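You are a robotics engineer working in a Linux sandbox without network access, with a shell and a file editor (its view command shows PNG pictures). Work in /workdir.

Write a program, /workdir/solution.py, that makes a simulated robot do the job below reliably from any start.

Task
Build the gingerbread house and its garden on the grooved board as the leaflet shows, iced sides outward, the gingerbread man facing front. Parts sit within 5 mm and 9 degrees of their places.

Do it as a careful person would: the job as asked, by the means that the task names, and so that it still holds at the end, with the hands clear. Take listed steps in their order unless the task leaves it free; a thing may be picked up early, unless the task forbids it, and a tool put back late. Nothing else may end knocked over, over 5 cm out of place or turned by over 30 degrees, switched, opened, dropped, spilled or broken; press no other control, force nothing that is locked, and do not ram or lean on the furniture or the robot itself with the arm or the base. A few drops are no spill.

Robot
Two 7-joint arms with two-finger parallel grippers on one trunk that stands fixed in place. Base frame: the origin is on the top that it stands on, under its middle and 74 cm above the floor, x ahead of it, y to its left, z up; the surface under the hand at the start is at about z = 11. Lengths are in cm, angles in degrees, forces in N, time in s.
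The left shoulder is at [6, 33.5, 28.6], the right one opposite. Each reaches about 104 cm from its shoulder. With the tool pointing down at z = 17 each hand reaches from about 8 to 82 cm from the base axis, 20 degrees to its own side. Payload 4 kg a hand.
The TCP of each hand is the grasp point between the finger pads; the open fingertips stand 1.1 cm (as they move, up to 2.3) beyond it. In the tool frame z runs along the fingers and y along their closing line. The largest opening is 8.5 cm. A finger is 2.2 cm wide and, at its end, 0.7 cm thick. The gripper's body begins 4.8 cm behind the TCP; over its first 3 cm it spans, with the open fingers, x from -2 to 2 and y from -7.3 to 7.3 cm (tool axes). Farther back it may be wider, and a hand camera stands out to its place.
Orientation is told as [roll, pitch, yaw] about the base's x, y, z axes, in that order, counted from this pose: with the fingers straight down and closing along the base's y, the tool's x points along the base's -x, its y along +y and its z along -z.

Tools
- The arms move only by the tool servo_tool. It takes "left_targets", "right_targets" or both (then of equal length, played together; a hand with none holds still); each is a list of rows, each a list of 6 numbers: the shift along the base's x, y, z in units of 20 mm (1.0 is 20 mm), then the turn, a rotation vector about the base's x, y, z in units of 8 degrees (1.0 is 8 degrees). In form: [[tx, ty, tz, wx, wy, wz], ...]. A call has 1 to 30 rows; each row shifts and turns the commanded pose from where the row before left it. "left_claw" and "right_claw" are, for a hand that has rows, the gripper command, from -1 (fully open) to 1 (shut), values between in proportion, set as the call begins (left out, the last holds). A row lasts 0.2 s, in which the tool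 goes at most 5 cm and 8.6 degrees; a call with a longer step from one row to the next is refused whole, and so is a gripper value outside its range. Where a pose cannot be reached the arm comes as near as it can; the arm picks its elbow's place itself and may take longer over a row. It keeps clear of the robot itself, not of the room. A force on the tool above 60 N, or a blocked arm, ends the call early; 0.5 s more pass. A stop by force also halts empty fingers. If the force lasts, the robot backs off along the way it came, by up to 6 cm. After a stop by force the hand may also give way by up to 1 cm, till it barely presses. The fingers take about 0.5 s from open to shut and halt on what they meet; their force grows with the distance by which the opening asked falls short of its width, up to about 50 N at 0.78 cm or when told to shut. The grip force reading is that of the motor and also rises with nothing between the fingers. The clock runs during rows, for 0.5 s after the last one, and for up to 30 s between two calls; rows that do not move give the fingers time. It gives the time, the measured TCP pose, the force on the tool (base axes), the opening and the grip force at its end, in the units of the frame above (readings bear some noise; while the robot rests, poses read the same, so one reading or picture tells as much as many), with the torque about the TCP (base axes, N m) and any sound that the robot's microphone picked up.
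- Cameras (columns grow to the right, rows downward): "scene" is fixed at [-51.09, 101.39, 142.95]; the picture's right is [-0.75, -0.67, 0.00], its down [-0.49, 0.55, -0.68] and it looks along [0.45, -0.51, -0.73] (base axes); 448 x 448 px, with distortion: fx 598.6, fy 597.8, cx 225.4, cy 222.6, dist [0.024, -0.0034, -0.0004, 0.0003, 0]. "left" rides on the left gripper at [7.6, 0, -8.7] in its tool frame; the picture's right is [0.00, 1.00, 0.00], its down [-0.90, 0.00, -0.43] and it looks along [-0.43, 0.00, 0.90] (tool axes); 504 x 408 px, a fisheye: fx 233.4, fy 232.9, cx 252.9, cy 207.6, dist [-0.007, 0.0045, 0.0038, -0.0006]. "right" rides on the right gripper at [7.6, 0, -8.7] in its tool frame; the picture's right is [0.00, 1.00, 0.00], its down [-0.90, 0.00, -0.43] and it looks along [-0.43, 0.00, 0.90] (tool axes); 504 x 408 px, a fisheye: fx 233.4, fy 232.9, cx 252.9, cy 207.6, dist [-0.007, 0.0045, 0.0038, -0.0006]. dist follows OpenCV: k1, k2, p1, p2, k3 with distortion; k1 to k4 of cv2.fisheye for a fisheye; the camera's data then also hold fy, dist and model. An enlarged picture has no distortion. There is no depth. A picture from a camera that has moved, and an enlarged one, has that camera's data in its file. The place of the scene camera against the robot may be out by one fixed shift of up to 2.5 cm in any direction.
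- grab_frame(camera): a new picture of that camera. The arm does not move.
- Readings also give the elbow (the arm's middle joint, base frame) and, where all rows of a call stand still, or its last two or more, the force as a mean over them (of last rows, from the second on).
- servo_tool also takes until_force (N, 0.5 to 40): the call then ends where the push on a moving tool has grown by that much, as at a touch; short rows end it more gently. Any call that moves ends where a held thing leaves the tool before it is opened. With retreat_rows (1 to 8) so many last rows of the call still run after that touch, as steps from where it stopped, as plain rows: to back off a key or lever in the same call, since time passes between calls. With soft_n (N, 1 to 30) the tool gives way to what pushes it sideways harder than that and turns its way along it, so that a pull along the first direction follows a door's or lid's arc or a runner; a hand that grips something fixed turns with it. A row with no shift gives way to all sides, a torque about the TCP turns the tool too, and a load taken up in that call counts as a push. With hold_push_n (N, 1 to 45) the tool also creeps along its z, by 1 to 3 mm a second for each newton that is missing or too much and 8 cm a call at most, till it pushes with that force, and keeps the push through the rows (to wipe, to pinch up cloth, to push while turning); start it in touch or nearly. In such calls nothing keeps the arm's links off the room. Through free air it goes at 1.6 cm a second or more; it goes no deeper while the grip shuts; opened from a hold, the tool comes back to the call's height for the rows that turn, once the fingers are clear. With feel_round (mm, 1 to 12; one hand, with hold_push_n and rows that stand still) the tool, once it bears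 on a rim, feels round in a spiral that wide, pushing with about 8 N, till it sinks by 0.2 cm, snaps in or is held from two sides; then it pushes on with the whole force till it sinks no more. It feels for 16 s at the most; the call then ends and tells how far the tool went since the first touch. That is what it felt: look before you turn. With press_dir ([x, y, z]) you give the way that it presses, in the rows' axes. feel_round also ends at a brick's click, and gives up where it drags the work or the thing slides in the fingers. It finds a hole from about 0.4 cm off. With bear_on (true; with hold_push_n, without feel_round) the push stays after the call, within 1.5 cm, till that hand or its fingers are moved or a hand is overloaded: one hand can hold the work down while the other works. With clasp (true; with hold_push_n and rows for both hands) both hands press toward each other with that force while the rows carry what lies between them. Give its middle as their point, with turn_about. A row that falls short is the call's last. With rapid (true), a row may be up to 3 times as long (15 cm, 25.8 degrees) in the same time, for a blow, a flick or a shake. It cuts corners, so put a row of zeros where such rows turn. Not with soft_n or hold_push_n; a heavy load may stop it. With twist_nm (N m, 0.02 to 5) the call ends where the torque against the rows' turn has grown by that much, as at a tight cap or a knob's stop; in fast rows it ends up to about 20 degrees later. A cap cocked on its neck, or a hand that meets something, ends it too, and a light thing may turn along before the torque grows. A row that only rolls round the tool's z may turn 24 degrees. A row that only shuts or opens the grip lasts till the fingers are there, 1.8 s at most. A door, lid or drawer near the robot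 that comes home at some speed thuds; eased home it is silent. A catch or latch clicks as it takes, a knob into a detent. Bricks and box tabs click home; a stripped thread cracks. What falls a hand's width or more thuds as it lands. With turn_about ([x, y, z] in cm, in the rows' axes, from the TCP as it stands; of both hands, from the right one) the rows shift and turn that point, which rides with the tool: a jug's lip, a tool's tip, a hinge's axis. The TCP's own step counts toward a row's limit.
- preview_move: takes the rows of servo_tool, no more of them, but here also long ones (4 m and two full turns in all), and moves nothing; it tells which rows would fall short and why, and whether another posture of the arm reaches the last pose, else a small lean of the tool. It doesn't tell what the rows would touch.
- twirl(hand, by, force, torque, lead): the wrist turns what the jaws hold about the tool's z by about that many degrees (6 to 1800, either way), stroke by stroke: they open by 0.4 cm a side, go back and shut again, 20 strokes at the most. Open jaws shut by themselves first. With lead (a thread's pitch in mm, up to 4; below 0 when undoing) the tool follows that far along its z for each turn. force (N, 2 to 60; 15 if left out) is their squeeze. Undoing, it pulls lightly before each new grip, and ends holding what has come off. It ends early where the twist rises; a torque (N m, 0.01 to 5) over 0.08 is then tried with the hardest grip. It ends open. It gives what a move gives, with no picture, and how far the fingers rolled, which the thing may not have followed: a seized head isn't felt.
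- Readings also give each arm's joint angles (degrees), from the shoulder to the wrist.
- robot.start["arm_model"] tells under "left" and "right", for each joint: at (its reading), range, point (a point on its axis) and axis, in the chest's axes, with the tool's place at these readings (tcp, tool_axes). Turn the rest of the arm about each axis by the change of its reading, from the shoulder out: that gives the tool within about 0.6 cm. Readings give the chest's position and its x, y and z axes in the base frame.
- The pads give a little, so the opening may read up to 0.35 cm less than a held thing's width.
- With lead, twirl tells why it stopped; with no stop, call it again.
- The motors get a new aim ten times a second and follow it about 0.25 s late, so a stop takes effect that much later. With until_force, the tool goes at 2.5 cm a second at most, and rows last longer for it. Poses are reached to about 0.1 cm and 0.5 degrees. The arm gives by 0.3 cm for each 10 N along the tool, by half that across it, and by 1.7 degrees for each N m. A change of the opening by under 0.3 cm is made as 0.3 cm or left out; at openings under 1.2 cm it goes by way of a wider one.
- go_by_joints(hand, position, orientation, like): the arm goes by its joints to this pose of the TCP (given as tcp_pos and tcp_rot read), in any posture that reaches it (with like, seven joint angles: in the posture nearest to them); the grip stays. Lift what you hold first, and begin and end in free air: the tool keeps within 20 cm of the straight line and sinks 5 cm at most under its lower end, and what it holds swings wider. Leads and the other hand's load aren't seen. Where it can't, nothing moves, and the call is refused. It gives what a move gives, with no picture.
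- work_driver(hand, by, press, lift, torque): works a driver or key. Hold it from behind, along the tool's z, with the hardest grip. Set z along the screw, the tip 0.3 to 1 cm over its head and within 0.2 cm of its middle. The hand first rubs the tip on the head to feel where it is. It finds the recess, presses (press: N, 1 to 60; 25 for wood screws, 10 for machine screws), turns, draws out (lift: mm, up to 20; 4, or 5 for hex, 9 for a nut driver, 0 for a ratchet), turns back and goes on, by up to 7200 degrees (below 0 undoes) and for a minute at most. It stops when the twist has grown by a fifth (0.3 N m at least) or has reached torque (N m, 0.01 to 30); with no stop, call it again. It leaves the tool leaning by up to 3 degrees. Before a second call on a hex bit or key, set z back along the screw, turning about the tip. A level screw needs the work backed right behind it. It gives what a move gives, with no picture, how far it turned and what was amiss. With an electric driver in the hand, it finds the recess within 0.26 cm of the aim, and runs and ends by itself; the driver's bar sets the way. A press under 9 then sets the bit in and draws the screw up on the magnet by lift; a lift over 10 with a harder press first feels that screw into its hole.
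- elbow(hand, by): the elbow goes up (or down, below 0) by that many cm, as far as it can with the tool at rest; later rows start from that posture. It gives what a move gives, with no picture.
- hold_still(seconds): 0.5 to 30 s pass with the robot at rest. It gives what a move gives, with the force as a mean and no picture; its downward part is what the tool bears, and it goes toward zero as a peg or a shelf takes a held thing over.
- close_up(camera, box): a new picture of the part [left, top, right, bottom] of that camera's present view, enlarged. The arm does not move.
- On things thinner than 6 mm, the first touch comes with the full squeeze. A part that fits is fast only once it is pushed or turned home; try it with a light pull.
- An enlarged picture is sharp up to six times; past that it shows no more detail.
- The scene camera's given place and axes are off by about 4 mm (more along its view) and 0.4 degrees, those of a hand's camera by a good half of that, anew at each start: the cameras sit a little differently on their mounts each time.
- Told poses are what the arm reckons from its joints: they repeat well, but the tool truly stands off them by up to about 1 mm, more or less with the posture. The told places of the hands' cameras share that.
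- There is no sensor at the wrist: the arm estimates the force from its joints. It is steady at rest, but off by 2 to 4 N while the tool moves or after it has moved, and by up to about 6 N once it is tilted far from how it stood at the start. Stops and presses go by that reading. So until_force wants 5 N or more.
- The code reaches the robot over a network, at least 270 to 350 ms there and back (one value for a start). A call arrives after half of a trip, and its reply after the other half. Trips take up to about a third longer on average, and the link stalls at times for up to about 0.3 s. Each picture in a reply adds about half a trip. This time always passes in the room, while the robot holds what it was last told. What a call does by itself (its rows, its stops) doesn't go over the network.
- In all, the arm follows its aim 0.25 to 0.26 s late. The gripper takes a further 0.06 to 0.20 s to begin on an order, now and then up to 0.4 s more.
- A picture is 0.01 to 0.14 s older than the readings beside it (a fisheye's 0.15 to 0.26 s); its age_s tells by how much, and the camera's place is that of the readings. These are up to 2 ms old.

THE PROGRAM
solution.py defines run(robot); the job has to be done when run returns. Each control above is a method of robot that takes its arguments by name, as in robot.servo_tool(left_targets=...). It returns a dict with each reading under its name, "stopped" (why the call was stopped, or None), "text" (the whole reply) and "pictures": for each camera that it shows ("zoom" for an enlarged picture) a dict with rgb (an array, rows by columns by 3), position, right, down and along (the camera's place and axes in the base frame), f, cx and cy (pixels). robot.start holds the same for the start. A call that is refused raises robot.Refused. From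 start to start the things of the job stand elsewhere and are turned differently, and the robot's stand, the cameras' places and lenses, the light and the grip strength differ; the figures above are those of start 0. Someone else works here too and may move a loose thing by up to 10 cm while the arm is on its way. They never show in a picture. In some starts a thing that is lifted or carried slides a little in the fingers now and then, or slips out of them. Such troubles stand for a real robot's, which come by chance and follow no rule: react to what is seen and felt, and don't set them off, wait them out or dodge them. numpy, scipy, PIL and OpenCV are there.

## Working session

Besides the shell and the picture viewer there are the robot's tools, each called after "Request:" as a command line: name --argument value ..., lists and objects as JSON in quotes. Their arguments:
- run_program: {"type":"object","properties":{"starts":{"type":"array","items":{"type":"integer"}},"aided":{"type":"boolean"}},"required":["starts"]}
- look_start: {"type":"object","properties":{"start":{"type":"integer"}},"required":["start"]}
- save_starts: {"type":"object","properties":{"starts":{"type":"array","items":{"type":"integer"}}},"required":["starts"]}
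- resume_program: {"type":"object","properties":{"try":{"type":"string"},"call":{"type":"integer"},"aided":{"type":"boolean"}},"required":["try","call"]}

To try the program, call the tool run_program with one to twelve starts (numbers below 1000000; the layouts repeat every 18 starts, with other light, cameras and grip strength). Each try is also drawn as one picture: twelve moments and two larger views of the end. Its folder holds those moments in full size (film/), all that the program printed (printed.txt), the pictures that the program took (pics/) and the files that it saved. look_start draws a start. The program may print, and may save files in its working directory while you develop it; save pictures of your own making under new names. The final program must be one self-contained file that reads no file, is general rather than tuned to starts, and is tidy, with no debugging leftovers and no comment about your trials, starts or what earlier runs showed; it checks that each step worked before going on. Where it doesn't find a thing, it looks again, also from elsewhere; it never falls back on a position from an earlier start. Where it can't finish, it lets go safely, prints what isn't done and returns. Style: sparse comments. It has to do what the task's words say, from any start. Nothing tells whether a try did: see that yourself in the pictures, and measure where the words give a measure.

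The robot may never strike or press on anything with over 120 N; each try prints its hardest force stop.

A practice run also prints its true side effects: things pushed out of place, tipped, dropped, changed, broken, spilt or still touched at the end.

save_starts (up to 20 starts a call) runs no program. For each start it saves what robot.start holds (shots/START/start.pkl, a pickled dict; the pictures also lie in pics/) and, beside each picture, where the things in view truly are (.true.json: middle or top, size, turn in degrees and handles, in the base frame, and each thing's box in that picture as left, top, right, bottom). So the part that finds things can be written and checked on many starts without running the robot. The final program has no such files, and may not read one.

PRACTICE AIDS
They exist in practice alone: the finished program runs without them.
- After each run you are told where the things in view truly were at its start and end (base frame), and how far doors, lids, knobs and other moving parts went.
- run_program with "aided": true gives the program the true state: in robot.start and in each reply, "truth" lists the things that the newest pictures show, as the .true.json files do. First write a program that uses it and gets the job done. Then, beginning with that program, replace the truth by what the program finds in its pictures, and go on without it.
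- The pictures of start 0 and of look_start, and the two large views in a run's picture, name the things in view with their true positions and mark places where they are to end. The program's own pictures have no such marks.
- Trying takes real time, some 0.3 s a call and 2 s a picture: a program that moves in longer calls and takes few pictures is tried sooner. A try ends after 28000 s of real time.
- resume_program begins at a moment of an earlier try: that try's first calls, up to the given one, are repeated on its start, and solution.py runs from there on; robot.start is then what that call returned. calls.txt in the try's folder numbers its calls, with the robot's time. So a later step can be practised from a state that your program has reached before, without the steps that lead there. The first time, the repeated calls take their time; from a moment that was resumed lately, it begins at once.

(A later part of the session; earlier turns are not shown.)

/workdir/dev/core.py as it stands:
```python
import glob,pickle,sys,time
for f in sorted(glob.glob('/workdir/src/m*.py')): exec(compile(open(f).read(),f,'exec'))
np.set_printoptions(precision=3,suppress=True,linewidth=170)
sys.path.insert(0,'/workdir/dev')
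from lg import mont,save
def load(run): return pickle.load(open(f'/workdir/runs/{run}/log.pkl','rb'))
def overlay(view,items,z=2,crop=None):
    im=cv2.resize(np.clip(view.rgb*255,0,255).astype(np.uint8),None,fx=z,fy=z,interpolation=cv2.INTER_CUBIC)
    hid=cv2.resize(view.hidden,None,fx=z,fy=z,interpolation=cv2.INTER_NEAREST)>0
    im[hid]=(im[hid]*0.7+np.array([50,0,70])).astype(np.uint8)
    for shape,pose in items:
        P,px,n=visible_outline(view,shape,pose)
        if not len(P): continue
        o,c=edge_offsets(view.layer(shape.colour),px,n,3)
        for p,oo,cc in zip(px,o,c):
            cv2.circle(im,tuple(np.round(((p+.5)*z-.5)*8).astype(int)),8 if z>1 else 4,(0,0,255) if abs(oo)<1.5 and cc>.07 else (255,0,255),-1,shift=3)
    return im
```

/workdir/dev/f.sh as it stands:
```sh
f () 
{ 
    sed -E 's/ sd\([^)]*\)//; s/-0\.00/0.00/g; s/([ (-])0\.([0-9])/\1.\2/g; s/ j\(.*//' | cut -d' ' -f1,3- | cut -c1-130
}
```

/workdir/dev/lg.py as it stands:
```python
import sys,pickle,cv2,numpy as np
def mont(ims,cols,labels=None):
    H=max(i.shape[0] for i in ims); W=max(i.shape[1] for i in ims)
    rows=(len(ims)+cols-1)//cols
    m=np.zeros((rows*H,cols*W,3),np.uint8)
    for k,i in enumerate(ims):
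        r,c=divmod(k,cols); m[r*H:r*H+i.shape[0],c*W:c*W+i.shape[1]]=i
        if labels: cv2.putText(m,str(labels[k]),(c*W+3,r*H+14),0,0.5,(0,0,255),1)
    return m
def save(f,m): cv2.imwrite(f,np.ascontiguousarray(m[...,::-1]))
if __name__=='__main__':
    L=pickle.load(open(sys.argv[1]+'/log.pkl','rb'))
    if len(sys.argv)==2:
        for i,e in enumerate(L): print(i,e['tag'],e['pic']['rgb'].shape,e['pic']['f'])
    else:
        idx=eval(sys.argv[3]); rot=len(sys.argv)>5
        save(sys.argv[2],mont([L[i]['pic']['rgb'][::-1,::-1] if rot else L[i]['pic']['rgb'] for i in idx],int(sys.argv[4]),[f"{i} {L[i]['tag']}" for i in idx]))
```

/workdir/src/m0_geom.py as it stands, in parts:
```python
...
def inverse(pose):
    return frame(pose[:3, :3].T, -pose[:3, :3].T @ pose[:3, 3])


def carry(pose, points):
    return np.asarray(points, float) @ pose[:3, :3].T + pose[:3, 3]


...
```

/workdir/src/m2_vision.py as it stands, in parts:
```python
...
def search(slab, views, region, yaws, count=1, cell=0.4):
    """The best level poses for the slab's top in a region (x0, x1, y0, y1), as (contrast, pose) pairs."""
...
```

Request:
run_program --starts '[18,20,21,22,23,24,25,26,27,31,32,34]' --aided true

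```text
start 18: the program ran to its end; ended at 756 s after 460 calls; force stops 0; side effects: none; picture: runs/020_start18/film.png
truly, at the start (base frame, cm): grooved board middle [37.9, 1.7, 0.9], turned -91.0 degrees; doorway gable middle [43.5, 28.5, 6.7], turned -90.0 degrees; plain gable middle [43.5, -26.5, 6.7], turned -90.0 degrees; biscuit door middle [38.5, 21.7, 3.1], turned -90.0 degrees; gingerbread man middle [38.5, -20.3, 3.9], turned -90.0 degrees; window wall middle [38.5, 31.7, 4.1], turned -90.0 degrees; lower tree half middle [33.5, 23.9, 4.3], turned -90.0 degrees; upper tree half middle [33.5, 33.1, 4.4], turned -90.0 degrees; biscuit fence middle [28.5, 32.5, 2.5], turned -90.0 degrees; candy post middle [15.1, 23.5, 3.2], turned -112.0 degrees; window wall middle [38.5, -29.7, 4.1], turned -90.0 degrees; lower tree half middle [33.5, -21.9, 4.3], turned -90.0 degrees; upper tree half middle [33.5, -31.1, 4.4], turned -90.0 degrees; biscuit fence middle [28.5, -30.5, 2.5], turned -90.0 degrees; candy post middle [17.4, 8.3, 3.2], turned 29.0 degrees; roof panel middle [36.2, 48.7, 1.3], turned -36.0 degrees
truly, at the end (base frame, cm): grooved board middle [37.9, 1.7, 0.9], turned -91.0 degrees; doorway gable middle [36.8, 1.7, 6.9], turned -91.0 degrees; plain gable middle [48.1, 1.6, 6.9], turned 89.0 degrees; biscuit door middle [34.5, 4.0, 3.3], turned 179.0 degrees; gingerbread man middle [31.8, -2.4, 4.1], turned -91.0 degrees; window wall middle [42.5, 6.8, 4.3], turned 179.0 degrees; lower tree half middle [33.3, 12.4, 4.5], turned -91.0 degrees; upper tree half middle [33.3, 12.4, 5.8], turned 179.0 degrees; biscuit fence middle [27.2, 10.4, 2.7], turned -91.0 degrees; candy post middle [27.1, -0.8, 3.8],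 turned -143.0 degrees; window wall middle [42.4, -3.5, 4.3], turned -1.0 degrees; lower tree half middle [32.9, -8.8, 4.5], turned -91.0 degrees; upper tree half middle [32.9, -8.8, 5.8], turned 179.0 degrees; biscuit fence middle [27.0, -6.6, 2.7], turned -91.0 degrees; candy post middle [27.2, 4.6, 3.8], turned 28.0 degrees; roof panel middle [42.4, 5.9, 11.2], turned -91.0 degrees
The house and its garden are built.
placed 17

start 20: the program ran to its end; ended at 716 s after 440 calls; force stops 0; side effects: none; picture: runs/020_start20/film.png
truly, at the start (base frame, cm): grooved board middle [30.0, 8.5, 0.9], turned -88.0 degrees; doorway gable middle [38.5, 38.5, 6.7], turned -90.0 degrees; plain gable middle [38.5, -16.5, 6.7], turned -90.0 degrees; biscuit door middle [33.5, 31.7, 3.1], turned -90.0 degrees; gingerbread man middle [33.5, -10.3, 3.9], turned -90.0 degrees; window wall middle [33.5, 41.7, 4.1], turned -90.0 degrees; lower tree half middle [28.5, 33.9, 4.3], turned -90.0 degrees; upper tree half middle [28.5, 43.1, 4.4], turned -90.0 degrees; biscuit fence middle [23.5, 42.5, 2.5], turned -90.0 degrees; candy post middle [15.9, 28.7, 3.2], turned -32.0 degrees; window wall middle [33.5, -19.7, 4.1], turned -90.0 degrees; lower tree half middle [28.5, -11.9, 4.3], turned -90.0 degrees; upper tree half middle [28.5, -21.1, 4.4], turned -90.0 degrees; biscuit fence middle [23.5, -20.5, 2.5], turned -90.0 degrees; candy post middle [51.8, -10.9, 3.2], turned -47.0 degrees; roof panel middle [17.9, 59.1, 1.3], turned 146.0 degrees
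truly, at the end (base frame, cm): grooved board middle [30.0, 8.5, 0.9], turned -88.0 degrees; doorway gable middle [28.9, 8.5, 6.9], turned -88.0 degrees; plain gable middle [40.2, 8.8, 6.9], turned 92.0 degrees; biscuit door middle [26.5, 10.7, 3.3], turned -178.0 degrees; gingerbread man middle [24.1, 4.1, 4.1], turned -88.0 degrees; lower tree half middle [24.9, 19.0, 4.5], turned -89.0 degrees; upper tree half middle [24.9, 19.0, 5.8], turned -178.0 degrees; biscuit fence middle [19.0, 16.8, 2.7], turned 92.0 degrees; candy post middle [19.2, 10.9, 3.8], turned -121.0 degrees; window wall middle [34.7, 3.5, 4.3], turned 2.0 degrees; lower tree half middle [25.5, -2.2, 4.5], turned -88.0 degrees; upper tree half middle [25.5, -2.3, 5.8], turned -178.0 degrees; biscuit fence middle [19.4, -0.3, 2.7], turned -88.0 degrees; candy post middle [19.3, 5.6, 3.8], turned -74.0 degrees; roof panel middle [34.3, 12.9, 11.2], turned 92.0 degrees; roof panel middle [34.4, 4.3, 11.2], turned 92.0 degrees
The house and its garden are built.
placed 17

start 21: the program ran to its end; ended at 758 s after 461 calls; force stops 0; side effects: none; picture: runs/020_start21/film.png
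truly, at the start (base frame, cm): grooved board middle [33.6, 9.1, 0.9], turned -88.0 degrees; doorway gable middle [43.5, 38.5, 6.7], turned -90.0 degrees; plain gable middle [43.5, -16.5, 6.7], turned -90.0 degrees; biscuit door middle [38.5, 31.7, 3.1], turned -90.0 degrees; gingerbread man middle [38.5, -10.3, 3.9], turned -90.0 degrees; window wall middle [38.5, 41.7, 4.1], turned -90.0 degrees; lower tree half middle [33.5, 33.9, 4.3], turned -90.0 degrees; upper tree half middle [33.5, 43.1, 4.4], turned -90.0 degrees; biscuit fence middle [28.5, 42.5, 2.5], turned -90.0 degrees; candy post middle [45.9, 28.2, 3.2], turned -32.0 degrees; window wall middle [38.5, -19.7, 4.1], turned -90.0 degrees; lower tree half middle [33.5, -11.9, 4.3], turned -90.0 degrees; upper tree half middle [33.5, -21.1, 4.4], turned -90.0 degrees; biscuit fence middle [28.5, -20.5, 2.5], turned -90.0 degrees; candy post middle [55.7, -16.7, 3.2], turned -8.0 degrees; roof panel middle [33.7, 59.6, 1.3], turned 75.0 degrees
truly, at the end (base frame, cm): grooved board middle [33.6, 9.2, 0.9], turned -88.0 degrees; doorway gable middle [32.4, 9.1, 6.9], turned -88.0 degrees; plain gable middle [43.7, 9.5, 6.9], turned 92.0 degrees; biscuit door middle [30.1, 11.2, 3.3], turned -178.0 degrees; gingerbread man middle [27.7, 4.8, 4.1], turned -88.0 degrees; window wall middle [38.0, 14.4, 4.3], turned -178.0 degrees; lower tree half middle [28.4, 19.6, 4.5], turned -88.0 degrees; upper tree half middle [28.4, 19.6, 5.8], turned -178.0 degrees; biscuit fence middle [22.5, 17.3, 2.7], turned 92.0 degrees; candy post middle [22.7, 11.5, 3.8], turned -89.0 degrees; window wall middle [38.3, 4.2, 4.3], turned 2.0 degrees; lower tree half middle [29.1, -1.6, 4.5], turned -88.0 degrees; upper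 tree half middle [29.1, -1.6, 5.8], turned -178.0 degrees; biscuit fence middle [23.0, 0.3, 2.7], turned -88.0 degrees; candy post middle [22.8, 6.1, 3.8], turned 53.0 degrees; roof panel middle [38.1, 13.6, 11.2], turned 92.0 degrees
The house and its garden are built.
placed 17

start 22: the program ran to its end; ended at 908 s after 544 calls; force stops 0; side effects: none; picture: runs/020_start22/film.png
truly, at the start (base frame, cm): grooved board middle [33.6, 13.5, 0.9], turned -90.0 degrees; doorway gable middle [43.5, 38.5, 6.7], turned -90.0 degrees; plain gable middle [43.5, -16.5, 6.7], turned -90.0 degrees; biscuit door middle [38.5, 31.7, 3.1], turned -90.0 degrees; gingerbread man middle [38.5, -10.3, 3.9], turned -90.0 degrees; window wall middle [38.5, 41.7, 4.1], turned -90.0 degrees; lower tree half middle [33.5, 33.9, 4.3], turned -90.0 degrees; upper tree half middle [33.5, 43.1, 4.4], turned -90.0 degrees; biscuit fence middle [28.5, 42.5, 2.5], turned -90.0 degrees; candy post middle [15.6, 46.3, 3.2], turned -4.0 degrees; window wall middle [38.5, -19.7, 4.1], turned -90.0 degrees; lower tree half middle [33.5, -11.9, 4.3], turned -90.0 degrees; upper tree half middle [33.5, -21.1, 4.4], turned -90.0 degrees; biscuit fence middle [28.5, -20.5, 2.5], turned -90.0 degrees; candy post middle [31.3, -6.1, 3.2], turned -27.0 degrees; roof panel middle [36.0, 61.5, 1.3], turned -15.0 degrees
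truly, at the end (base frame, cm): grooved board middle [33.6, 13.5, 0.9], turned -90.0 degrees; doorway gable middle [32.0, 13.3, 7.4], turned -89.0 degrees; plain gable middle [43.8, 13.5, 6.9], turned 91.0 degrees; biscuit door middle [30.2, 15.6, 3.3], turned -179.0 degrees; gingerbread man middle [27.6, 9.2, 4.1], turned -89.0 degrees; window wall middle [38.0, 18.6, 4.3], turned -180.0 degrees; lower tree half middle [28.7, 24.0, 4.5], turned -90.0 degrees; upper tree half middle [28.7, 24.0, 5.8], turned -179.0 degrees; biscuit fence middle [22.8, 21.9, 2.7], turned 90.0 degrees; candy post middle [22.8, 16.1, 3.8], turned 177.0 degrees; window wall middle [38.1, 8.3, 4.3], turned 1.0 degrees; lower tree half middle [28.9, 2.9, 4.5], turned -89.0 degrees; upper tree half middle [28.9, 2.9, 5.8], turned -179.0 degrees; biscuit fence middle [22.9, 4.9, 2.7], turned -90.0 degrees; candy post middle [22.8, 10.7, 3.8], turned -26.0 degrees; roof panel middle [38.2, 17.6, 11.9], turned -83.0 degrees
Not in place: doorway gable, roof, roof, chimney
placed 13

start 23: the program ran to its end; ended at 746 s after 456 calls; force stops 0; side effects: none; picture: runs/020_start23/film.png
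truly, at the start (base frame, cm): grooved board middle [32.6, 12.4, 0.9], turned -84.0 degrees; doorway gable middle [43.5, 38.5, 6.7], turned -90.0 degrees; plain gable middle [43.5, -16.5, 6.7], turned -90.0 degrees; biscuit door middle [38.5, 31.7, 3.1], turned -90.0 degrees; gingerbread man middle [38.5, -10.3, 3.9], turned -90.0 degrees; window wall middle [38.5, 41.7, 4.1], turned -90.0 degrees; lower tree half middle [33.5, 33.9, 4.3], turned -90.0 degrees; upper tree half middle [33.5, 43.1, 4.4], turned -90.0 degrees; biscuit fence middle [28.5, 42.5, 2.5], turned -90.0 degrees; candy post middle [42.4, 48.9, 3.2], turned -118.0 degrees; window wall middle [38.5, -19.7, 4.1], turned -90.0 degrees; lower tree half middle [33.5, -11.9, 4.3], turned -90.0 degrees; upper tree half middle [33.5, -21.1, 4.4], turned -90.0 degrees; biscuit fence middle [28.5, -20.5, 2.5], turned -90.0 degrees; candy post middle [14.5, -14.1, 3.2], turned -88.0 degrees; roof panel middle [39.2, 61.2, 1.3], turned 44.0 degrees
truly, at the end (base frame, cm): grooved board middle [32.6, 12.4, 0.9], turned -84.0 degrees; doorway gable middle [31.4, 12.2, 6.9], turned -84.0 degrees; plain gable middle [42.7, 13.3, 6.9], turned 95.0 degrees; biscuit door middle [29.0, 14.2, 3.3], turned -174.0 degrees; gingerbread man middle [27.0, 7.6, 4.1], turned -84.0 degrees; lower tree half middle [26.8, 22.4, 4.5], turned -84.0 degrees; upper tree half middle [26.8, 22.4, 5.8], turned -174.0 degrees; biscuit fence middle [21.0, 19.8, 2.7], turned 95.0 degrees; candy post middle [21.6, 14.1, 3.8], turned 156.0 degrees; window wall middle [37.6, 7.7, 4.3], turned 6.0 degrees; lower tree half middle [28.9, 1.3, 4.5], turned -85.0 degrees; upper tree half middle [28.9, 1.4, 5.8], turned -175.0 degrees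; biscuit fence middle [22.7, 2.9, 2.7], turned -84.0 degrees; candy post middle [22.1, 8.6, 3.8], turned -111.0 degrees; roof panel middle [36.6, 17.1, 11.2], turned -84.0 degrees; roof panel middle [37.2, 8.5, 11.2], turned 96.0 degrees
The house and its garden are built.
placed 17

start 24: the program ran to its end; ended at 772 s after 465 calls; force stops 0; side effects: none; picture: runs/020_start24/film.png
truly, at the start (base frame, cm): grooved board middle [25.0, -0.6, 0.9], turned -90.0 degrees; doorway gable middle [33.5, 28.5, 6.7], turned -90.0 degrees; plain gable middle [33.5, -26.5, 6.7], turned -90.0 degrees; biscuit door middle [28.5, 21.7, 3.1], turned -90.0 degrees; gingerbread man middle [28.5, -20.3, 3.9], turned -90.0 degrees; window wall middle [28.5, 31.7, 4.1], turned -90.0 degrees; lower tree half middle [23.5, 23.9, 4.3], turned -90.0 degrees; upper tree half middle [23.5, 33.1, 4.4], turned -90.0 degrees; biscuit fence middle [18.5, 32.5, 2.5], turned -90.0 degrees; candy post middle [37.3, 24.1, 3.2], turned 34.0 degrees; window wall middle [28.5, -29.7, 4.1], turned -90.0 degrees; lower tree half middle [23.5, -21.9, 4.3], turned -90.0 degrees; upper tree half middle [23.5, -31.1, 4.4], turned -90.0 degrees; biscuit fence middle [18.5, -30.5, 2.5], turned -90.0 degrees; candy post middle [55.6, -36.1, 3.2], turned 45.0 degrees; roof panel middle [11.2, 47.3, 1.3], turned -120.0 degrees
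truly, at the end (base frame, cm): grooved board middle [25.0, -0.6, 0.9], turned -90.0 degrees; doorway gable middle [23.9, -0.6, 6.9], turned -90.0 degrees; plain gable middle [35.2, -0.6, 6.9], turned 90.0 degrees; biscuit door middle [21.6, 1.6, 3.3], turned 180.0 degrees; gingerbread man middle [19.0, -4.8, 4.1], turned -90.0 degrees; window wall middle [29.6, 4.6, 4.3], turned -180.0 degrees; lower tree half middle [20.2, 10.0, 4.5], turned -90.0 degrees; upper tree half middle [20.2, -11.2, 5.8], turned 0.0 degrees; biscuit fence middle [14.2, -9.1, 2.7], turned 90.0 degrees; candy post middle [14.2, 2.1, 3.8], turned 34.0 degrees; window wall middle [29.5, -5.7, 4.3], turned 0.0 degrees; lower tree half middle [20.2, -11.2, 4.5], turned -90.0 degrees; upper tree half middle [20.2, 10.0, 5.8], turned 180.0 degrees; biscuit fence middle [14.2, 8.0, 2.7], turned 90.0 degrees; candy post middle [14.2, -3.2, 3.8], turned 75.0 degrees; roof panel middle [29.3, 3.7, 11.2], turned 90.0 degrees
The house and its garden are built.
placed 17

start 25: the program ran to its end; ended at 1115 s after 584 calls; force stops 0; side effects: none; picture: runs/020_start25/film.png
truly, at the start (base frame, cm): grooved board middle [21.3, -6.1, 0.9], turned -89.0 degrees; doorway gable middle [28.5, 23.5, 6.7], turned -90.0 degrees; plain gable middle [28.5, -31.5, 6.7], turned -90.0 degrees; biscuit door middle [23.5, 16.7, 3.1], turned -90.0 degrees; gingerbread man middle [23.5, -25.3, 3.9], turned -90.0 degrees; window wall middle [23.5, 26.7, 4.1], turned -90.0 degrees; lower tree half middle [18.5, 18.9, 4.3], turned -90.0 degrees; upper tree half middle [18.5, 28.1, 4.4], turned -90.0 degrees; biscuit fence middle [13.5, 27.5, 2.5], turned -90.0 degrees; candy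 post middle [2.9, 7.4, 3.2], turned -44.0 degrees; window wall middle [23.5, -34.7, 4.1], turned -90.0 degrees; lower tree half middle [18.5, -26.9, 4.3], turned -90.0 degrees; upper tree half middle [18.5, -36.1, 4.4], turned -90.0 degrees; biscuit fence middle [13.5, -35.5, 2.5], turned -90.0 degrees; candy post middle [34.3, -25.0, 3.2], turned 109.0 degrees; roof panel middle [32.8, 43.2, 1.3], turned 102.0 degrees
truly, at the end (base frame, cm): grooved board middle [21.3, -6.1, 0.9], turned -89.0 degrees; doorway gable middle [20.1, -6.2, 6.9], turned -89.0 degrees; plain gable middle [31.5, -5.9, 6.9], turned 91.0 degrees; biscuit door middle [17.8, -4.0, 3.3], turned -179.0 degrees; gingerbread man middle [15.4, -10.5, 4.1], turned -89.0 degrees; window wall middle [26.0, -11.2, 4.3], turned 1.0 degrees; lower tree half middle [16.2, 4.4, 4.5], turned -89.0 degrees; upper tree half middle [16.2, 4.4, 5.8], turned -179.0 degrees; biscuit fence middle [10.2, 1.9, 3.3], turned 91.0 degrees; candy post middle [10.4, -3.6, 3.8], turned 171.0 degrees; lower tree half middle [16.7, -16.8, 4.5], turned -89.0 degrees; upper tree half middle [16.7, -16.8, 5.8], turned -178.0 degrees; biscuit fence middle [10.6, -14.9, 2.7], turned -89.0 degrees; candy post middle [10.5, -9.1, 3.8], turned 171.0 degrees; roof panel middle [25.9, -10.3, 11.2], turned -89.0 degrees; roof panel middle [25.6, -1.7, 11.2], turned 91.0 degrees
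Not in place: fence
placed 16

start 26: the program ran to its end; ended at 839 s after 526 calls; force stops 0; side effects: none; picture: runs/020_start26/film.png
truly, at the start (base frame, cm): grooved board middle [33.6, 8.8, 0.9], turned -90.0 degrees; doorway gable middle [43.5, 38.5, 6.7], turned -90.0 degrees; plain gable middle [43.5, -16.5, 6.7], turned -90.0 degrees; biscuit door middle [38.5, 31.7, 3.1], turned -90.0 degrees; gingerbread man middle [38.5, -10.3, 3.9], turned -90.0 degrees; window wall middle [38.5, 41.7, 4.1], turned -90.0 degrees; lower tree half middle [33.5, 33.9, 4.3], turned -90.0 degrees; upper tree half middle [33.5, 43.1, 4.4], turned -90.0 degrees; biscuit fence middle [28.5, 42.5, 2.5], turned -90.0 degrees; candy post middle [15.4, 39.8, 3.2], turned 168.0 degrees; window wall middle [38.5, -19.7, 4.1], turned -90.0 degrees; lower tree half middle [33.5, -11.9, 4.3], turned -90.0 degrees; upper tree half middle [33.5, -21.1, 4.4], turned -90.0 degrees; biscuit fence middle [28.5, -20.5, 2.5], turned -90.0 degrees; candy post middle [21.4, -9.0, 3.2], turned 32.0 degrees; roof panel middle [27.4, 60.8, 1.3], turned -65.0 degrees
truly, at the end (base frame, cm): grooved board middle [33.6, 8.8, 0.9], turned -90.0 degrees; doorway gable middle [32.5, 8.9, 6.9], turned -90.0 degrees; plain gable middle [43.8, 8.9, 6.9], turned 90.0 degrees; biscuit door middle [30.2, 11.0, 3.3], turned -180.0 degrees; gingerbread man middle [27.7, 4.6, 4.1], turned -89.0 degrees; window wall middle [38.1, 14.0, 4.3], turned -180.0 degrees; lower tree half middle [28.8, 19.4, 4.5], turned -90.0 degrees; upper tree half middle [28.8, 19.4, 5.8], turned -180.0 degrees; biscuit fence middle [22.8, 17.3, 2.7], turned 90.0 degrees; candy post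 middle [22.8, 11.5, 3.8], turned 17.0 degrees; window wall middle [38.2, 3.7, 4.3], turned 0.0 degrees; lower tree half middle [28.9, -1.8, 4.5], turned -89.0 degrees; upper tree half middle [28.9, -1.8, 5.8], turned -179.0 degrees; biscuit fence middle [22.9, 0.3, 2.7], turned -90.0 degrees; candy post middle [22.9, 6.1, 3.8], turned 33.0 degrees; roof panel middle [38.1, 13.2, 11.2], turned -90.0 degrees
The house and its garden are built.
placed 17

start 27: the program ran to its end; ended at 822 s after 479 calls; force stops 0; side effects: none; picture: runs/020_start27/film.png
truly, at the start (base frame, cm): grooved board middle [37.5, 11.2, 0.9], turned -94.0 degrees; doorway gable middle [43.5, 38.5, 6.7], turned -90.0 degrees; plain gable middle [43.5, -16.5, 6.7], turned -90.0 degrees; biscuit door middle [38.5, 31.7, 3.1], turned -90.0 degrees; gingerbread man middle [38.5, -10.3, 3.9], turned -90.0 degrees; window wall middle [38.5, 41.7, 4.1], turned -90.0 degrees; lower tree half middle [33.5, 33.9, 4.3], turned -90.0 degrees; upper tree half middle [33.5, 43.1, 4.4], turned -90.0 degrees; biscuit fence middle [28.5, 42.5, 2.5], turned -90.0 degrees; candy post middle [53.0, 41.1, 3.2], turned 45.0 degrees; window wall middle [38.5, -19.7, 4.1], turned -90.0 degrees; lower tree half middle [33.5, -11.9, 4.3], turned -90.0 degrees; upper tree half middle [33.5, -21.1, 4.4], turned -90.0 degrees; biscuit fence middle [28.5, -20.5, 2.5], turned -90.0 degrees; candy post middle [47.3, -7.2, 3.2], turned 42.0 degrees; roof panel middle [14.4, 48.8, 1.3], turned 145.0 degrees
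truly, at the end (base frame, cm): grooved board middle [37.5, 11.2, 0.9], turned -94.0 degrees; doorway gable middle [36.3, 11.2, 6.9], turned -94.0 degrees; plain gable middle [47.6, 10.5, 6.9], turned 86.0 degrees; biscuit door middle [34.2, 13.6, 3.3], turned 176.0 degrees; gingerbread man middle [31.2, 7.4, 4.1], turned -94.0 degrees; window wall middle [42.4, 16.0, 4.3], turned 176.0 degrees; lower tree half middle [33.4, 22.1, 4.5], turned -94.0 degrees; upper tree half middle [33.4, 22.0, 5.8], turned 176.0 degrees; biscuit fence middle [27.3, 20.4, 2.7], turned 86.0 degrees; candy post middle [26.9, 14.6, 3.8], turned -19.0 degrees; window wall middle [41.7, 5.8, 4.3], turned -4.0 degrees; lower tree half middle [32.0, 0.9, 4.5], turned -94.0 degrees; upper tree half middle [31.9, 1.0, 5.8], turned 176.0 degrees; biscuit fence middle [26.1, 3.4, 2.7], turned -94.0 degrees; candy post middle [26.5, 9.3, 3.8], turned 67.0 degrees; roof panel middle [42.4, 15.1, 11.2], turned 86.0 degrees
The house and its garden are built.
placed 17

start 31: the program ran to its end; ended at 756 s after 457 calls; force stops 0; side effects: none; picture: runs/020_start31/film.png
truly, at the start (base frame, cm): grooved board middle [28.7, -3.5, 0.9], turned -91.0 degrees; doorway gable middle [38.5, 23.5, 6.7], turned -90.0 degrees; plain gable middle [38.5, -31.5, 6.7], turned -90.0 degrees; biscuit door middle [33.5, 16.7, 3.1], turned -90.0 degrees; gingerbread man middle [33.5, -25.3, 3.9], turned -90.0 degrees; window wall middle [33.5, 26.7, 4.1], turned -90.0 degrees; lower tree half middle [28.5, 18.9, 4.3], turned -90.0 degrees; upper tree half middle [28.5, 28.1, 4.4], turned -90.0 degrees; biscuit fence middle [23.5, 27.5, 2.5], turned -90.0 degrees; candy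 post middle [44.6, 9.1, 3.2], turned -26.0 degrees; window wall middle [33.5, -34.7, 4.1], turned -90.0 degrees; lower tree half middle [28.5, -26.9, 4.3], turned -90.0 degrees; upper tree half middle [28.5, -36.1, 4.4], turned -90.0 degrees; biscuit fence middle [23.5, -35.5, 2.5], turned -90.0 degrees; candy post middle [20.6, -53.5, 3.2], turned -99.0 degrees; roof panel middle [20.8, 43.7, 1.3], turned 158.0 degrees
truly, at the end (base frame, cm): grooved board middle [28.7, -3.5, 0.9], turned -91.0 degrees; doorway gable middle [27.5, -3.5, 6.9], turned -91.0 degrees; plain gable middle [38.9, -3.7, 6.9], turned 89.0 degrees; biscuit door middle [25.3, -1.2, 3.3], turned 179.0 degrees; gingerbread man middle [22.6, -7.6, 4.1], turned -91.0 degrees; window wall middle [33.3, 1.6, 4.3], turned 179.0 degrees; lower tree half middle [24.1, 7.2, 4.5], turned -91.0 degrees; upper tree half middle [24.1, 7.2, 5.8], turned -1.0 degrees; biscuit fence middle [18.1, 5.3, 2.7], turned -91.0 degrees; candy post middle [18.0, -0.5, 3.8], turned -56.0 degrees; lower tree half middle [23.7, -14.0, 4.5], turned -91.0 degrees; upper tree half middle [23.7, -14.0, 5.8], turned -1.0 degrees; biscuit fence middle [17.7, -11.8, 2.7], turned -91.0 degrees; candy post middle [17.8, -5.9, 3.8], turned -10.0 degrees; roof panel middle [33.1, -7.9, 11.2], turned -91.0 degrees; roof panel middle [33.3, 0.7, 11.2], turned -91.0 degrees
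The house and its garden are built.
placed 17

start 32: the program ran to its end; ended at 965 s after 535 calls; force stops 0; side effects: none; picture: runs/020_start32/film.png
truly, at the start (base frame, cm): grooved board middle [21.2, -4.8, 0.9], turned -88.0 degrees; doorway gable middle [28.5, 23.5, 6.7], turned -90.0 degrees; plain gable middle [28.5, -31.5, 6.7], turned -90.0 degrees; biscuit door middle [23.5, 16.7, 3.1], turned -90.0 degrees; gingerbread man middle [23.5, -25.3, 3.9], turned -90.0 degrees; window wall middle [23.5, 26.7, 4.1], turned -90.0 degrees; lower tree half middle [18.5, 18.9, 4.3], turned -90.0 degrees; upper tree half middle [18.5, 28.1, 4.4], turned -90.0 degrees; biscuit fence middle [13.5, 27.5, 2.5], turned -90.0 degrees; candy post middle [20.9, 12.7, 3.2], turned 96.0 degrees; window wall middle [23.5, -34.7, 4.1], turned -90.0 degrees; lower tree half middle [18.5, -26.9, 4.3], turned -90.0 degrees; upper tree half middle [18.5, -36.1, 4.4], turned -90.0 degrees; biscuit fence middle [13.5, -35.5, 2.5], turned -90.0 degrees; candy post middle [28.9, -42.1, 3.2], turned 132.0 degrees; roof panel middle [21.1, 45.4, 1.3], turned -112.0 degrees
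truly, at the end (base frame, cm): grooved board middle [21.2, -4.8, 0.9], turned -88.0 degrees; doorway gable middle [20.1, -4.9, 6.9], turned -88.0 degrees; plain gable middle [31.4, -4.5, 6.9], turned 92.0 degrees; biscuit door middle [17.7, -2.8, 3.3], turned -178.0 degrees; gingerbread man middle [15.3, -9.2, 4.1], turned -88.0 degrees; window wall middle [26.0, -9.8, 4.3], turned 2.0 degrees; lower tree half middle [16.0, 5.6, 4.5], turned -87.0 degrees; upper tree half middle [16.7, -15.6, 5.8], turned 2.0 degrees; biscuit fence middle [10.1, 3.3, 2.7], turned 92.0 degrees; candy post middle [10.3, -2.5, 3.8], turned 158.0 degrees; lower tree half middle [16.8, -15.6, 4.5], turned -88.0 degrees; upper tree half middle [16.0, 5.6, 5.8], turned -178.0 degrees; biscuit fence middle [10.7, -13.7, 2.7], turned -88.0 degrees; candy post middle [10.5, -7.9, 3.8], turned -106.0 degrees; roof panel middle [25.4, -0.4, 11.2], turned 92.0 degrees; roof panel middle [25.8, -9.0, 11.2], turned -88.0 degrees
The house and its garden are built.
placed 17

start 34: the program ran to its end; ended at 744 s after 435 calls; force stops 0; side effects: none; picture: runs/020_start34/film.png
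truly, at the start (base frame, cm): grooved board middle [37.9, -9.7, 0.9], turned -91.0 degrees; doorway gable middle [43.5, 18.5, 6.7], turned -90.0 degrees; plain gable middle [43.5, -36.5, 6.7], turned -90.0 degrees; biscuit door middle [38.5, 11.7, 3.1], turned -90.0 degrees; gingerbread man middle [38.5, -30.3, 3.9], turned -90.0 degrees; window wall middle [38.5, 21.7, 4.1], turned -90.0 degrees; lower tree half middle [33.5, 13.9, 4.3], turned -90.0 degrees; upper tree half middle [33.5, 23.1, 4.4], turned -90.0 degrees; biscuit fence middle [28.5, 22.5, 2.5], turned -90.0 degrees; candy post middle [55.6, 22.1, 3.2], turned 136.0 degrees; window wall middle [38.5, -39.7, 4.1], turned -90.0 degrees; lower tree half middle [33.5, -31.9, 4.3], turned -90.0 degrees; upper tree half middle [33.5, -41.1, 4.4], turned -90.0 degrees; biscuit fence middle [28.5, -40.5, 2.5], turned -90.0 degrees; candy post middle [21.7, -25.1, 3.2], turned 42.0 degrees; roof panel middle [21.9, 36.3, 1.3], turned -79.0 degrees
truly, at the end (base frame, cm): grooved board middle [37.9, -9.7, 0.9], turned -91.0 degrees; doorway gable middle [36.7, -9.7, 6.9], turned -91.0 degrees; plain gable middle [48.1, -9.9, 6.9], turned 89.0 degrees; biscuit door middle [34.5, -7.4, 3.3], turned 179.0 degrees; gingerbread man middle [31.8, -13.9, 4.1], turned -91.0 degrees; window wall middle [42.4, -4.6, 4.3], turned 179.0 degrees; lower tree half middle [33.2, 1.0, 4.5], turned -91.0 degrees; upper tree half middle [33.2, 1.0, 5.8], turned -1.0 degrees; biscuit fence middle [27.2, -1.0, 2.7], turned -91.0 degrees; candy post middle [27.1, -6.9, 3.8], turned 76.0 degrees; lower tree half middle [33.0, -20.3, 4.5], turned -91.0 degrees; upper tree half middle [33.0, -20.2, 5.8], turned -1.0 degrees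; biscuit fence middle [27.0, -18.1, 2.7], turned 89.0 degrees; candy post middle [27.1, -12.2, 3.8], turned 71.0 degrees; roof panel middle [42.4, -5.5, 11.2], turned -91.0 degrees; roof panel middle [42.2, -14.1, 11.2], turned -91.0 degrees
The house and its garden are built.
placed 17
```

```bash
cd /workdir; source dev/f.sh; for r in 18 20 21 22 23 24 25 26 27 31 32 34; do echo -n "$r: "; awk '/ plan /{k=$5; if($5=="plain"||$5=="doorway")k=$5} /MISS/{printf "M(%s %s) ",k,$(NF-1)} / trouble | off |HEARD/{$2="";printf "[%s: %s] ",k,$0}' runs/020_start$r/notes.txt | cut -c1-900; echo; done
```

```text
18: M(wall 2.5) M(doorway 2.4) [fence: 352  trouble stopped in row 6 (left hand): the held thing left the tool; the commanded pose is now the measured one] 

20: M(doorway 3.3) 

21: M(wall 3.9) M(wall 3.1) M(wall 3.0) M(doorway 2.4) M(door 4.3) M(door 4.6) M(door 2.7) M(fence 2.9) 

22: M(doorway 3.5) [roof: 165  off roof] [roof: 180  trouble it has shifted in the fingers] [roof: 188  trouble it has shifted in the fingers] [roof: 196  trouble it has shifted in the fingers] [roof: 204  trouble it has shifted in the fingers] [roof: 222  trouble it has shifted in the fingers] [roof: 230  trouble it has shifted in the fingers] [roof: 238  trouble it has shifted in the fingers] [roof: 246  trouble it has shifted in the fingers] [roof: 272  off roof] M(lower 2.9) [post: 513  off doorway gable] [post: 516  trouble there is no way to reach it] [post: 518  trouble there is no way to reach it] [post: 520  trouble there is no way to reach it] [post: 522  trouble there is no way to reach it] [post: 524  trouble there is no way to reach it] [post: 526  trouble there is no way to reach it] [post: 528  trouble there is no way to reach it] [post: 530  trouble there is no way to reach i

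23: M(door 3.2) M(door 2.8) M(door 2.9) [chimney: 190  trouble it is gone] 

24: [roof: 149  trouble it is gone] M(man 2.7) [fence: 385  trouble stopped in row 4 (left hand): the held thing left the tool; the commanded pose is now the measured one] 

25: M(lower 2.5) [fence: 416  off fence] [fence: 469  trouble there is no way to reach it] [fence: 471  trouble there is no way to reach it] [fence: 473  trouble there is no way to reach it] [fence: 475  trouble there is no way to reach it] [fence: 477  trouble there is no way to reach it] [fence: 479  trouble there is no way to reach it] [fence: 481  trouble there is no way to reach it] [fence: 483  trouble there is no way to reach it] [fence: 485  trouble there is no way to reach it] [post: 556  trouble there is no way to reach it] [post: 558  trouble there is no way to reach it] [post: 560  trouble there is no way to reach it] [post: 562  trouble there is no way to reach it] [post: 564  trouble there is no way to reach it] [post: 566  trouble there is no way to reach it] [post: 568  trouble there is no way to reach it] [post: 570  trouble there is no way to reach it] [post: 572  trouble t

26: M(doorway 3.5) M(doorway 3.0) M(doorway 3.6) [doorway: 124  trouble it does not go in] M(doorway 2.4) M(doorway 3.1) M(door 4.1) [roof: 205  off roof] [roof: 226  off roof] M(lower 3.4) 

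27: M(wall 2.6) M(doorway 2.5) M(lower 2.9) M(fence 3.6) M(fence 3.0) M(fence 2.9) M(fence 4.6) M(fence 3.4) [fence: 393  trouble it does not go in] M(post 2.6) M(post 2.4) 

31: M(man 3.0) 

32: [door: 132  trouble stopped in row 4 (right hand): the held thing left the tool; the commanded pose is now the measured one] M(fence 2.7) M(fence 3.4) M(fence 4.2) M(fence 4.3) [fence: 403  trouble it does not go in] 

34: 
```

```bash
cd /workdir; source dev/f.sh; awk '$1>=90 && $1<=166' runs/020_start22/notes.txt | grep -v register | f | cut -c1-120
```

```text
90 sighted 175/197
90 near (.08 .05 .00)(-.1 .0 -.2) T doorway g(-.14 .13 .03) y-0 t0
92 grip .68 3.8N F(-.7 .0 .7) 
96 inspect 246/306 (-.25 .02 -.13)(.1 -.3 .1) T doorway g(-.05 .09 -.01) y-0 t1 g0.68/4.0
99 hover 110/149 (-.10 .03 .06)(.1 -.0 .0) T doorway g(-.06 -.07 -.02) y0 t0 g0.68/3.4 L115
100 steer (.02 .07 -.02)(-.0 -.0 .0) F(-1.2 -.4 -1.1) 
102 hover 108/147 (-.02 -.01 .00)(.0 .0 -.0) T doorway g(-.01 .01 .05) y0 t0 g0.68/4.0 L116
103 steer (-.08 .04 .02)(-.0 .1 -.1) F(-.4 .1 -.4) 
104 steer (.03 .05 .08)(-.0 .1 -.1) F(-1.0 .6 1.5) 
104 felt (.0, .0) 1.9
105 steer (.08 .00 .10)(.1 .0 -.1) F(-.5 -1.0 3.1) 
105 felt (.0, .0) 3.5 MISS
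106 steer (.00 .04 .01)(-.0 .0 -.1) F(-.8 .1 -.8) 
107 steer (.00 -.01 -.01)(-.2 .0 -.2) F(-1.2 .4 .0) 
108 steer (.04 .01 .07)(-.2 .0 -.2) F(-.1 -.1 1.1) 
108 felt (.0, .0) 1.1
109 steer (-.03 -.04 -.04)(-.2 .0 -.1) F(1.6 -.7 -.9) 
109 felt (.0, .0) -.9
110 steer (.03 .01 -.03)(.3 -.2 -.1) F(-1.1 .4 -1.6) 
110 felt (.0, .0) -1.6
111 steer (.07 .03 .01)(.3 .0 -.2) F(-.6 -1.2 1.3) 
111 felt (.0, .0) 1.3
113 probe 79/104 (-.32 .01 -.32)(.1 1.4 .0) T doorway g(-.08 .03 .64) y-0 t7 g0.68/4.2 RISE -.32 dF 1.3
114 steer (-.03 .07 .15)(.3 .1 -.1) F(-.8 1.2 3.2) 
118 released doorway 176/194 (-.34 -.04 -.01)(-.1 .3 .2) T doorway g(-.11 -.02 .64) y-1 t7
118 plan == door left g(.4 -.0 5.6) z(.00 .00 -1.00) at (38 32) to (-2.2 -3.4)
120 again (-.22 -.04 .00)(.0 .0 -.0) T biscuit d(.12 .18 .05) y-0 t0
122 sighted 25/46
122 near (.04 .00 .00)(.0 .0 .0) T biscuit d(.08 .18 .05) y-0 t0
124 grip .72 4.4N F(2.3 -.4 .7) 
128 inspect 55/65 (.05 .04 -.07)(.0 -.7 -.0) T biscuit d(-.03 .05 -.05) y0 t1 g0.68/4.4
132 hover 38/45 (-.13 -.07 .04)(-.0 .1 -.0) T biscuit d(-.05 .03 -.03) y0 t0 g0.68/3.9 L37
133 steer (.00 .03 -.01)(.1 .3 .0) F(-1.1 -.1 .1) 
134 steer (-.08 -.01 -.02)(.1 .4 .0) F(-.6 .1 -.3) 
134 felt (.0, .0) -.4
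135 steer (-.01 -.04 -.02)(-.1 -.0 -.1) F(-.6 .1 .0) 
135 felt (.0, .0) -.1
136 steer (-.03 -.01 -.05)(-.1 -.1 -.1) F(-.7 -.5 .4) 
136 felt (.0, .0) .3
138 probe 23/30 (-.13 .00 .02)(.0 2.0 -.0) T biscuit d(-.13 .06 .09) y0 t1 g0.68/4.4 RISE .02 dF .3
139 steer (.01 .00 .03)(-.1 -.0 -.1) F(-.4 -.6 .6) 
143 released door 43/43 (.01 .01 -.01)(-1.5 -.1 -1.5) T biscuit d(-.13 .02 .06) y2 t0
143 plan == roof left g(-.0 -.0 3.3) z(.00 .00 -1.00) at (36 61) to (-3.5 4.5)
146 again (-.15 -.11 .00)(.0 .0 -.0) T roof pane(-.07 .16 .15) y179 t0
148 near (-.02 .00 .00)(.0 .0 -.1) T roof pane(-.07 .14 .15) y179 t0
150 grip 2.08 4.0N F(-.5 .3 .2) 
154 inspect 233/287 (.17 -.02 -.05)(-.1 1.0 -.1) T roof pane(.14 .01 .20) y179 t1 g2.08/3.7
157 hover 246/266 (.00 .07 .01)(-.5 -1.2 -.0) T roof pane(.01 .04 .22) y179 t39 g2.08/3.5 L243
158 steer (-.12 -.09 .22)(-.3 -.1 .1) F(-.4 1.3 7.0) 
162 released roof 219/235 (-.52 .12 .50)(4.7 -.6 4.9) T roof pane(-.12 .09 .07) y-180 t40
165 released roof 228/291 (-.51 .11 .39)(5.0 .2 4.9) T roof pane(-.18 .07 .18) y180 t40
165 off roof
165 plan == roof right g(-.0 -.4 3.4) z(.00 .21 -.98) at (35 -39) to (3.5 4.5)
```

```bash
cd /workdir; python3 dev/replay.py 020_start22 hover,probe,released 100 119
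```

```text
placed 4
```

View /workdir/dev/a.png

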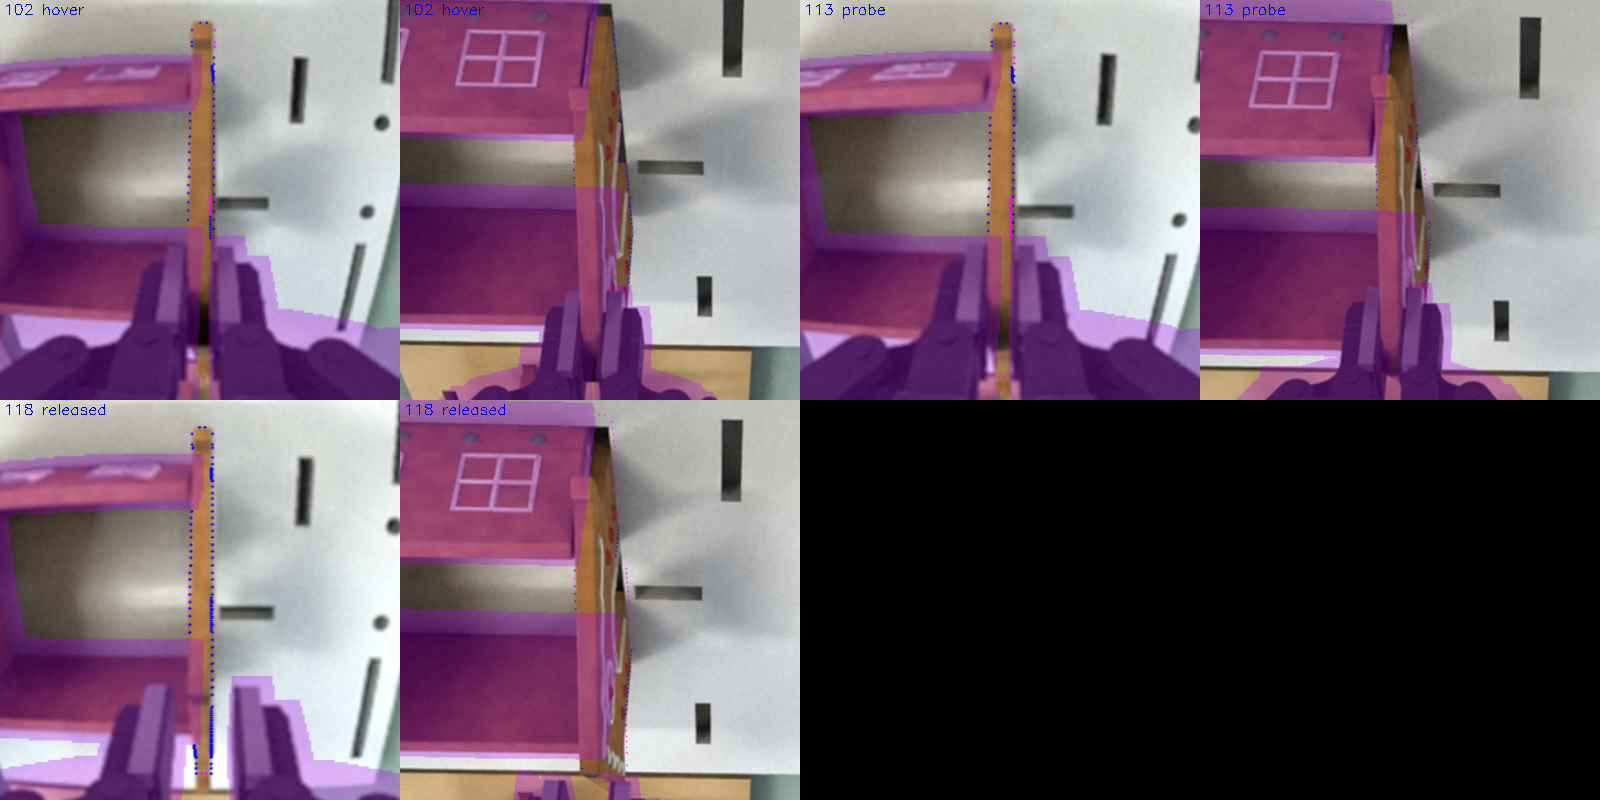

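```bash
cd /workdir; cat > dev/s1.py <<'E'
from core import *
import re
for run in sorted(glob.glob('runs/019_*')+glob.glob('runs/020_*')):
    d=pickle.load(open(run+'/log.pkl','rb')); L=d['log']; N=[l.split() for l in open(run+'/notes.txt')]
    a=next(int(w[0]) for w in N if w[2:5]==['plan','==','doorway']); b=next(int(w[0]) for w in N if w[2:5]==['plan','==','door'])
    B=d['snaps'][0]['board']
    def truth(lo,hi):
        out={}
        for n,k,r in L[lo:hi]:
            for t in r.get('truth',[]):
                p=carry(inverse(B),t['centre'])
                if abs(p[0])<7 and -3<p[1]<12 and t['centre'][2]<7.6 and ('wall' in t['name'] or 'gable' in t['name']): out[t['name'][:5]+('' if 'gable' in t['name'] else '+' if p[0]>0 else '-')]=p[1]
                if 'board' in t['name']: out['b']=p[1]
        return ' '.join(f'{k}{v:.2f}' for k,v in sorted(out.items()) if k!='doorw')
    felt=[w[5] for w in N if a<int(w[0])<b and w[2]=='felt'][:9]
    hov=[re.search(r' T [^(]*\(\S+ (\S+)',' '.join(w)).group(1) for w in N if a<int(w[0])<b and w[2]=='hover' and 'T' in w][:2]
    print(run[5:],truth(a-6,a+8),'|',truth(b-6,b+8),hov,' '.join(felt))
E
python3 dev/s1.py | sed 's/windo/w/g; s/plain/g/g'
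```

```text
019_start1 b0.02 g10.12 w+4.55 w-4.49 | b0.02 g10.12 w+4.55 w-4.49 ['-0.06', '0.01'] 1.6 2.5 -0.1 0.1 0.6
019_start14 b0.03 g10.24 w+4.65 w-4.62 | b0.03 g10.24 w+4.65 w-4.62 ['0.02', '0.02'] 2.0 2.7 1.1 1.1 2.6 0.4 0.2 1.6 1.0
019_start17 b-0.02 g10.13 w+4.57 w-4.42 | b-0.02 g10.13 w+4.57 w-4.42 ['-0.02', '-0.05'] -0.8 -0.6 0.2
019_start7 b-0.05 g10.15 w+4.53 w-4.46 | b-0.05 g10.15 w+4.53 w-4.46 ['-0.11', '-0.13'] 2.8 2.9 0.0 0.3 -0.1
020_start18 b-0.01 g10.19 w+4.59 w-4.48 | b-0.01 g10.19 w+4.59 w-4.48 ['-0.01', '-0.02'] 2.4 1.3 1.5 0.8 2.1
020_start20 b0.03 g10.24 w+4.58 w-4.49 | b0.03 g10.24 w+4.58 w-4.49 ['0.08', '0.03'] 2.1 2.0 3.3 0.9 0.6 1.4 0.2
020_start21 b-0.03 g10.07 w+4.40 w-4.54 | b-0.03 g10.07 w+4.50 w-4.54 ['-0.09', '-0.06'] 2.4 0.0 -0.6 0.8 0.2
020_start22 b0.01 g10.11 w+4.54 w-4.37 | b0.01 g10.11 w+4.54 w-4.47 ['-0.07', '0.01'] 1.9 3.5 1.1 -0.9 -1.6 1.3
020_start23 b-0.05 g10.09 w+4.48 w-4.55 | b-0.05 g10.09 w+4.48 w-4.55 ['-0.12', '-0.10'] 0.8 1.3 1.1 0.6
020_start24 b-0.03 g10.17 w+4.47 w-4.57 | b-0.03 g10.17 w+4.47 w-4.57 ['-0.03', '-0.02'] 1.0 0.5 -0.1 2.0
020_start25 b0.05 g10.15 w+4.63 w-4.56 | b0.05 g10.15 w+4.63 w-4.56 ['0.01', '-0.02'] 0.8 1.4 1.2 0.5
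020_start26 b-0.08 g10.12 w+4.49 w-4.34 | b-0.08 g10.12 w+4.49 w-4.54 ['-0.00', '-0.04'] 3.5 2.1 3.0 0.1 0.9 0.7 3.6 0.6 1.2
020_start27 b-0.07 g10.06 w+4.39 w-4.50 | b-0.07 g10.06 w+4.49 w-4.50 ['-0.15', '-0.09'] 2.5 -1.2 -0.3 -0.8 -0.4
020_start31 b-0.03 g10.18 w+4.58 w-4.47 | b-0.03 g10.18 w+4.58 w-4.47 ['-0.11', '-0.10'] 0.8 0.9 -1.1 -0.7
020_start32 b-0.05 g10.15 w+4.58 w-4.43 | b-0.05 g10.15 w+4.58 w-4.43 ['-0.03', '-0.06'] 1.0 -0.2 0.6 1.7
020_start34 b0.03 g10.24 w+4.61 w-4.46 | b0.03 g10.24 w+4.61 w-4.46 ['-0.06', '0.08'] 0.2 -0.5 1.5 1.6
```

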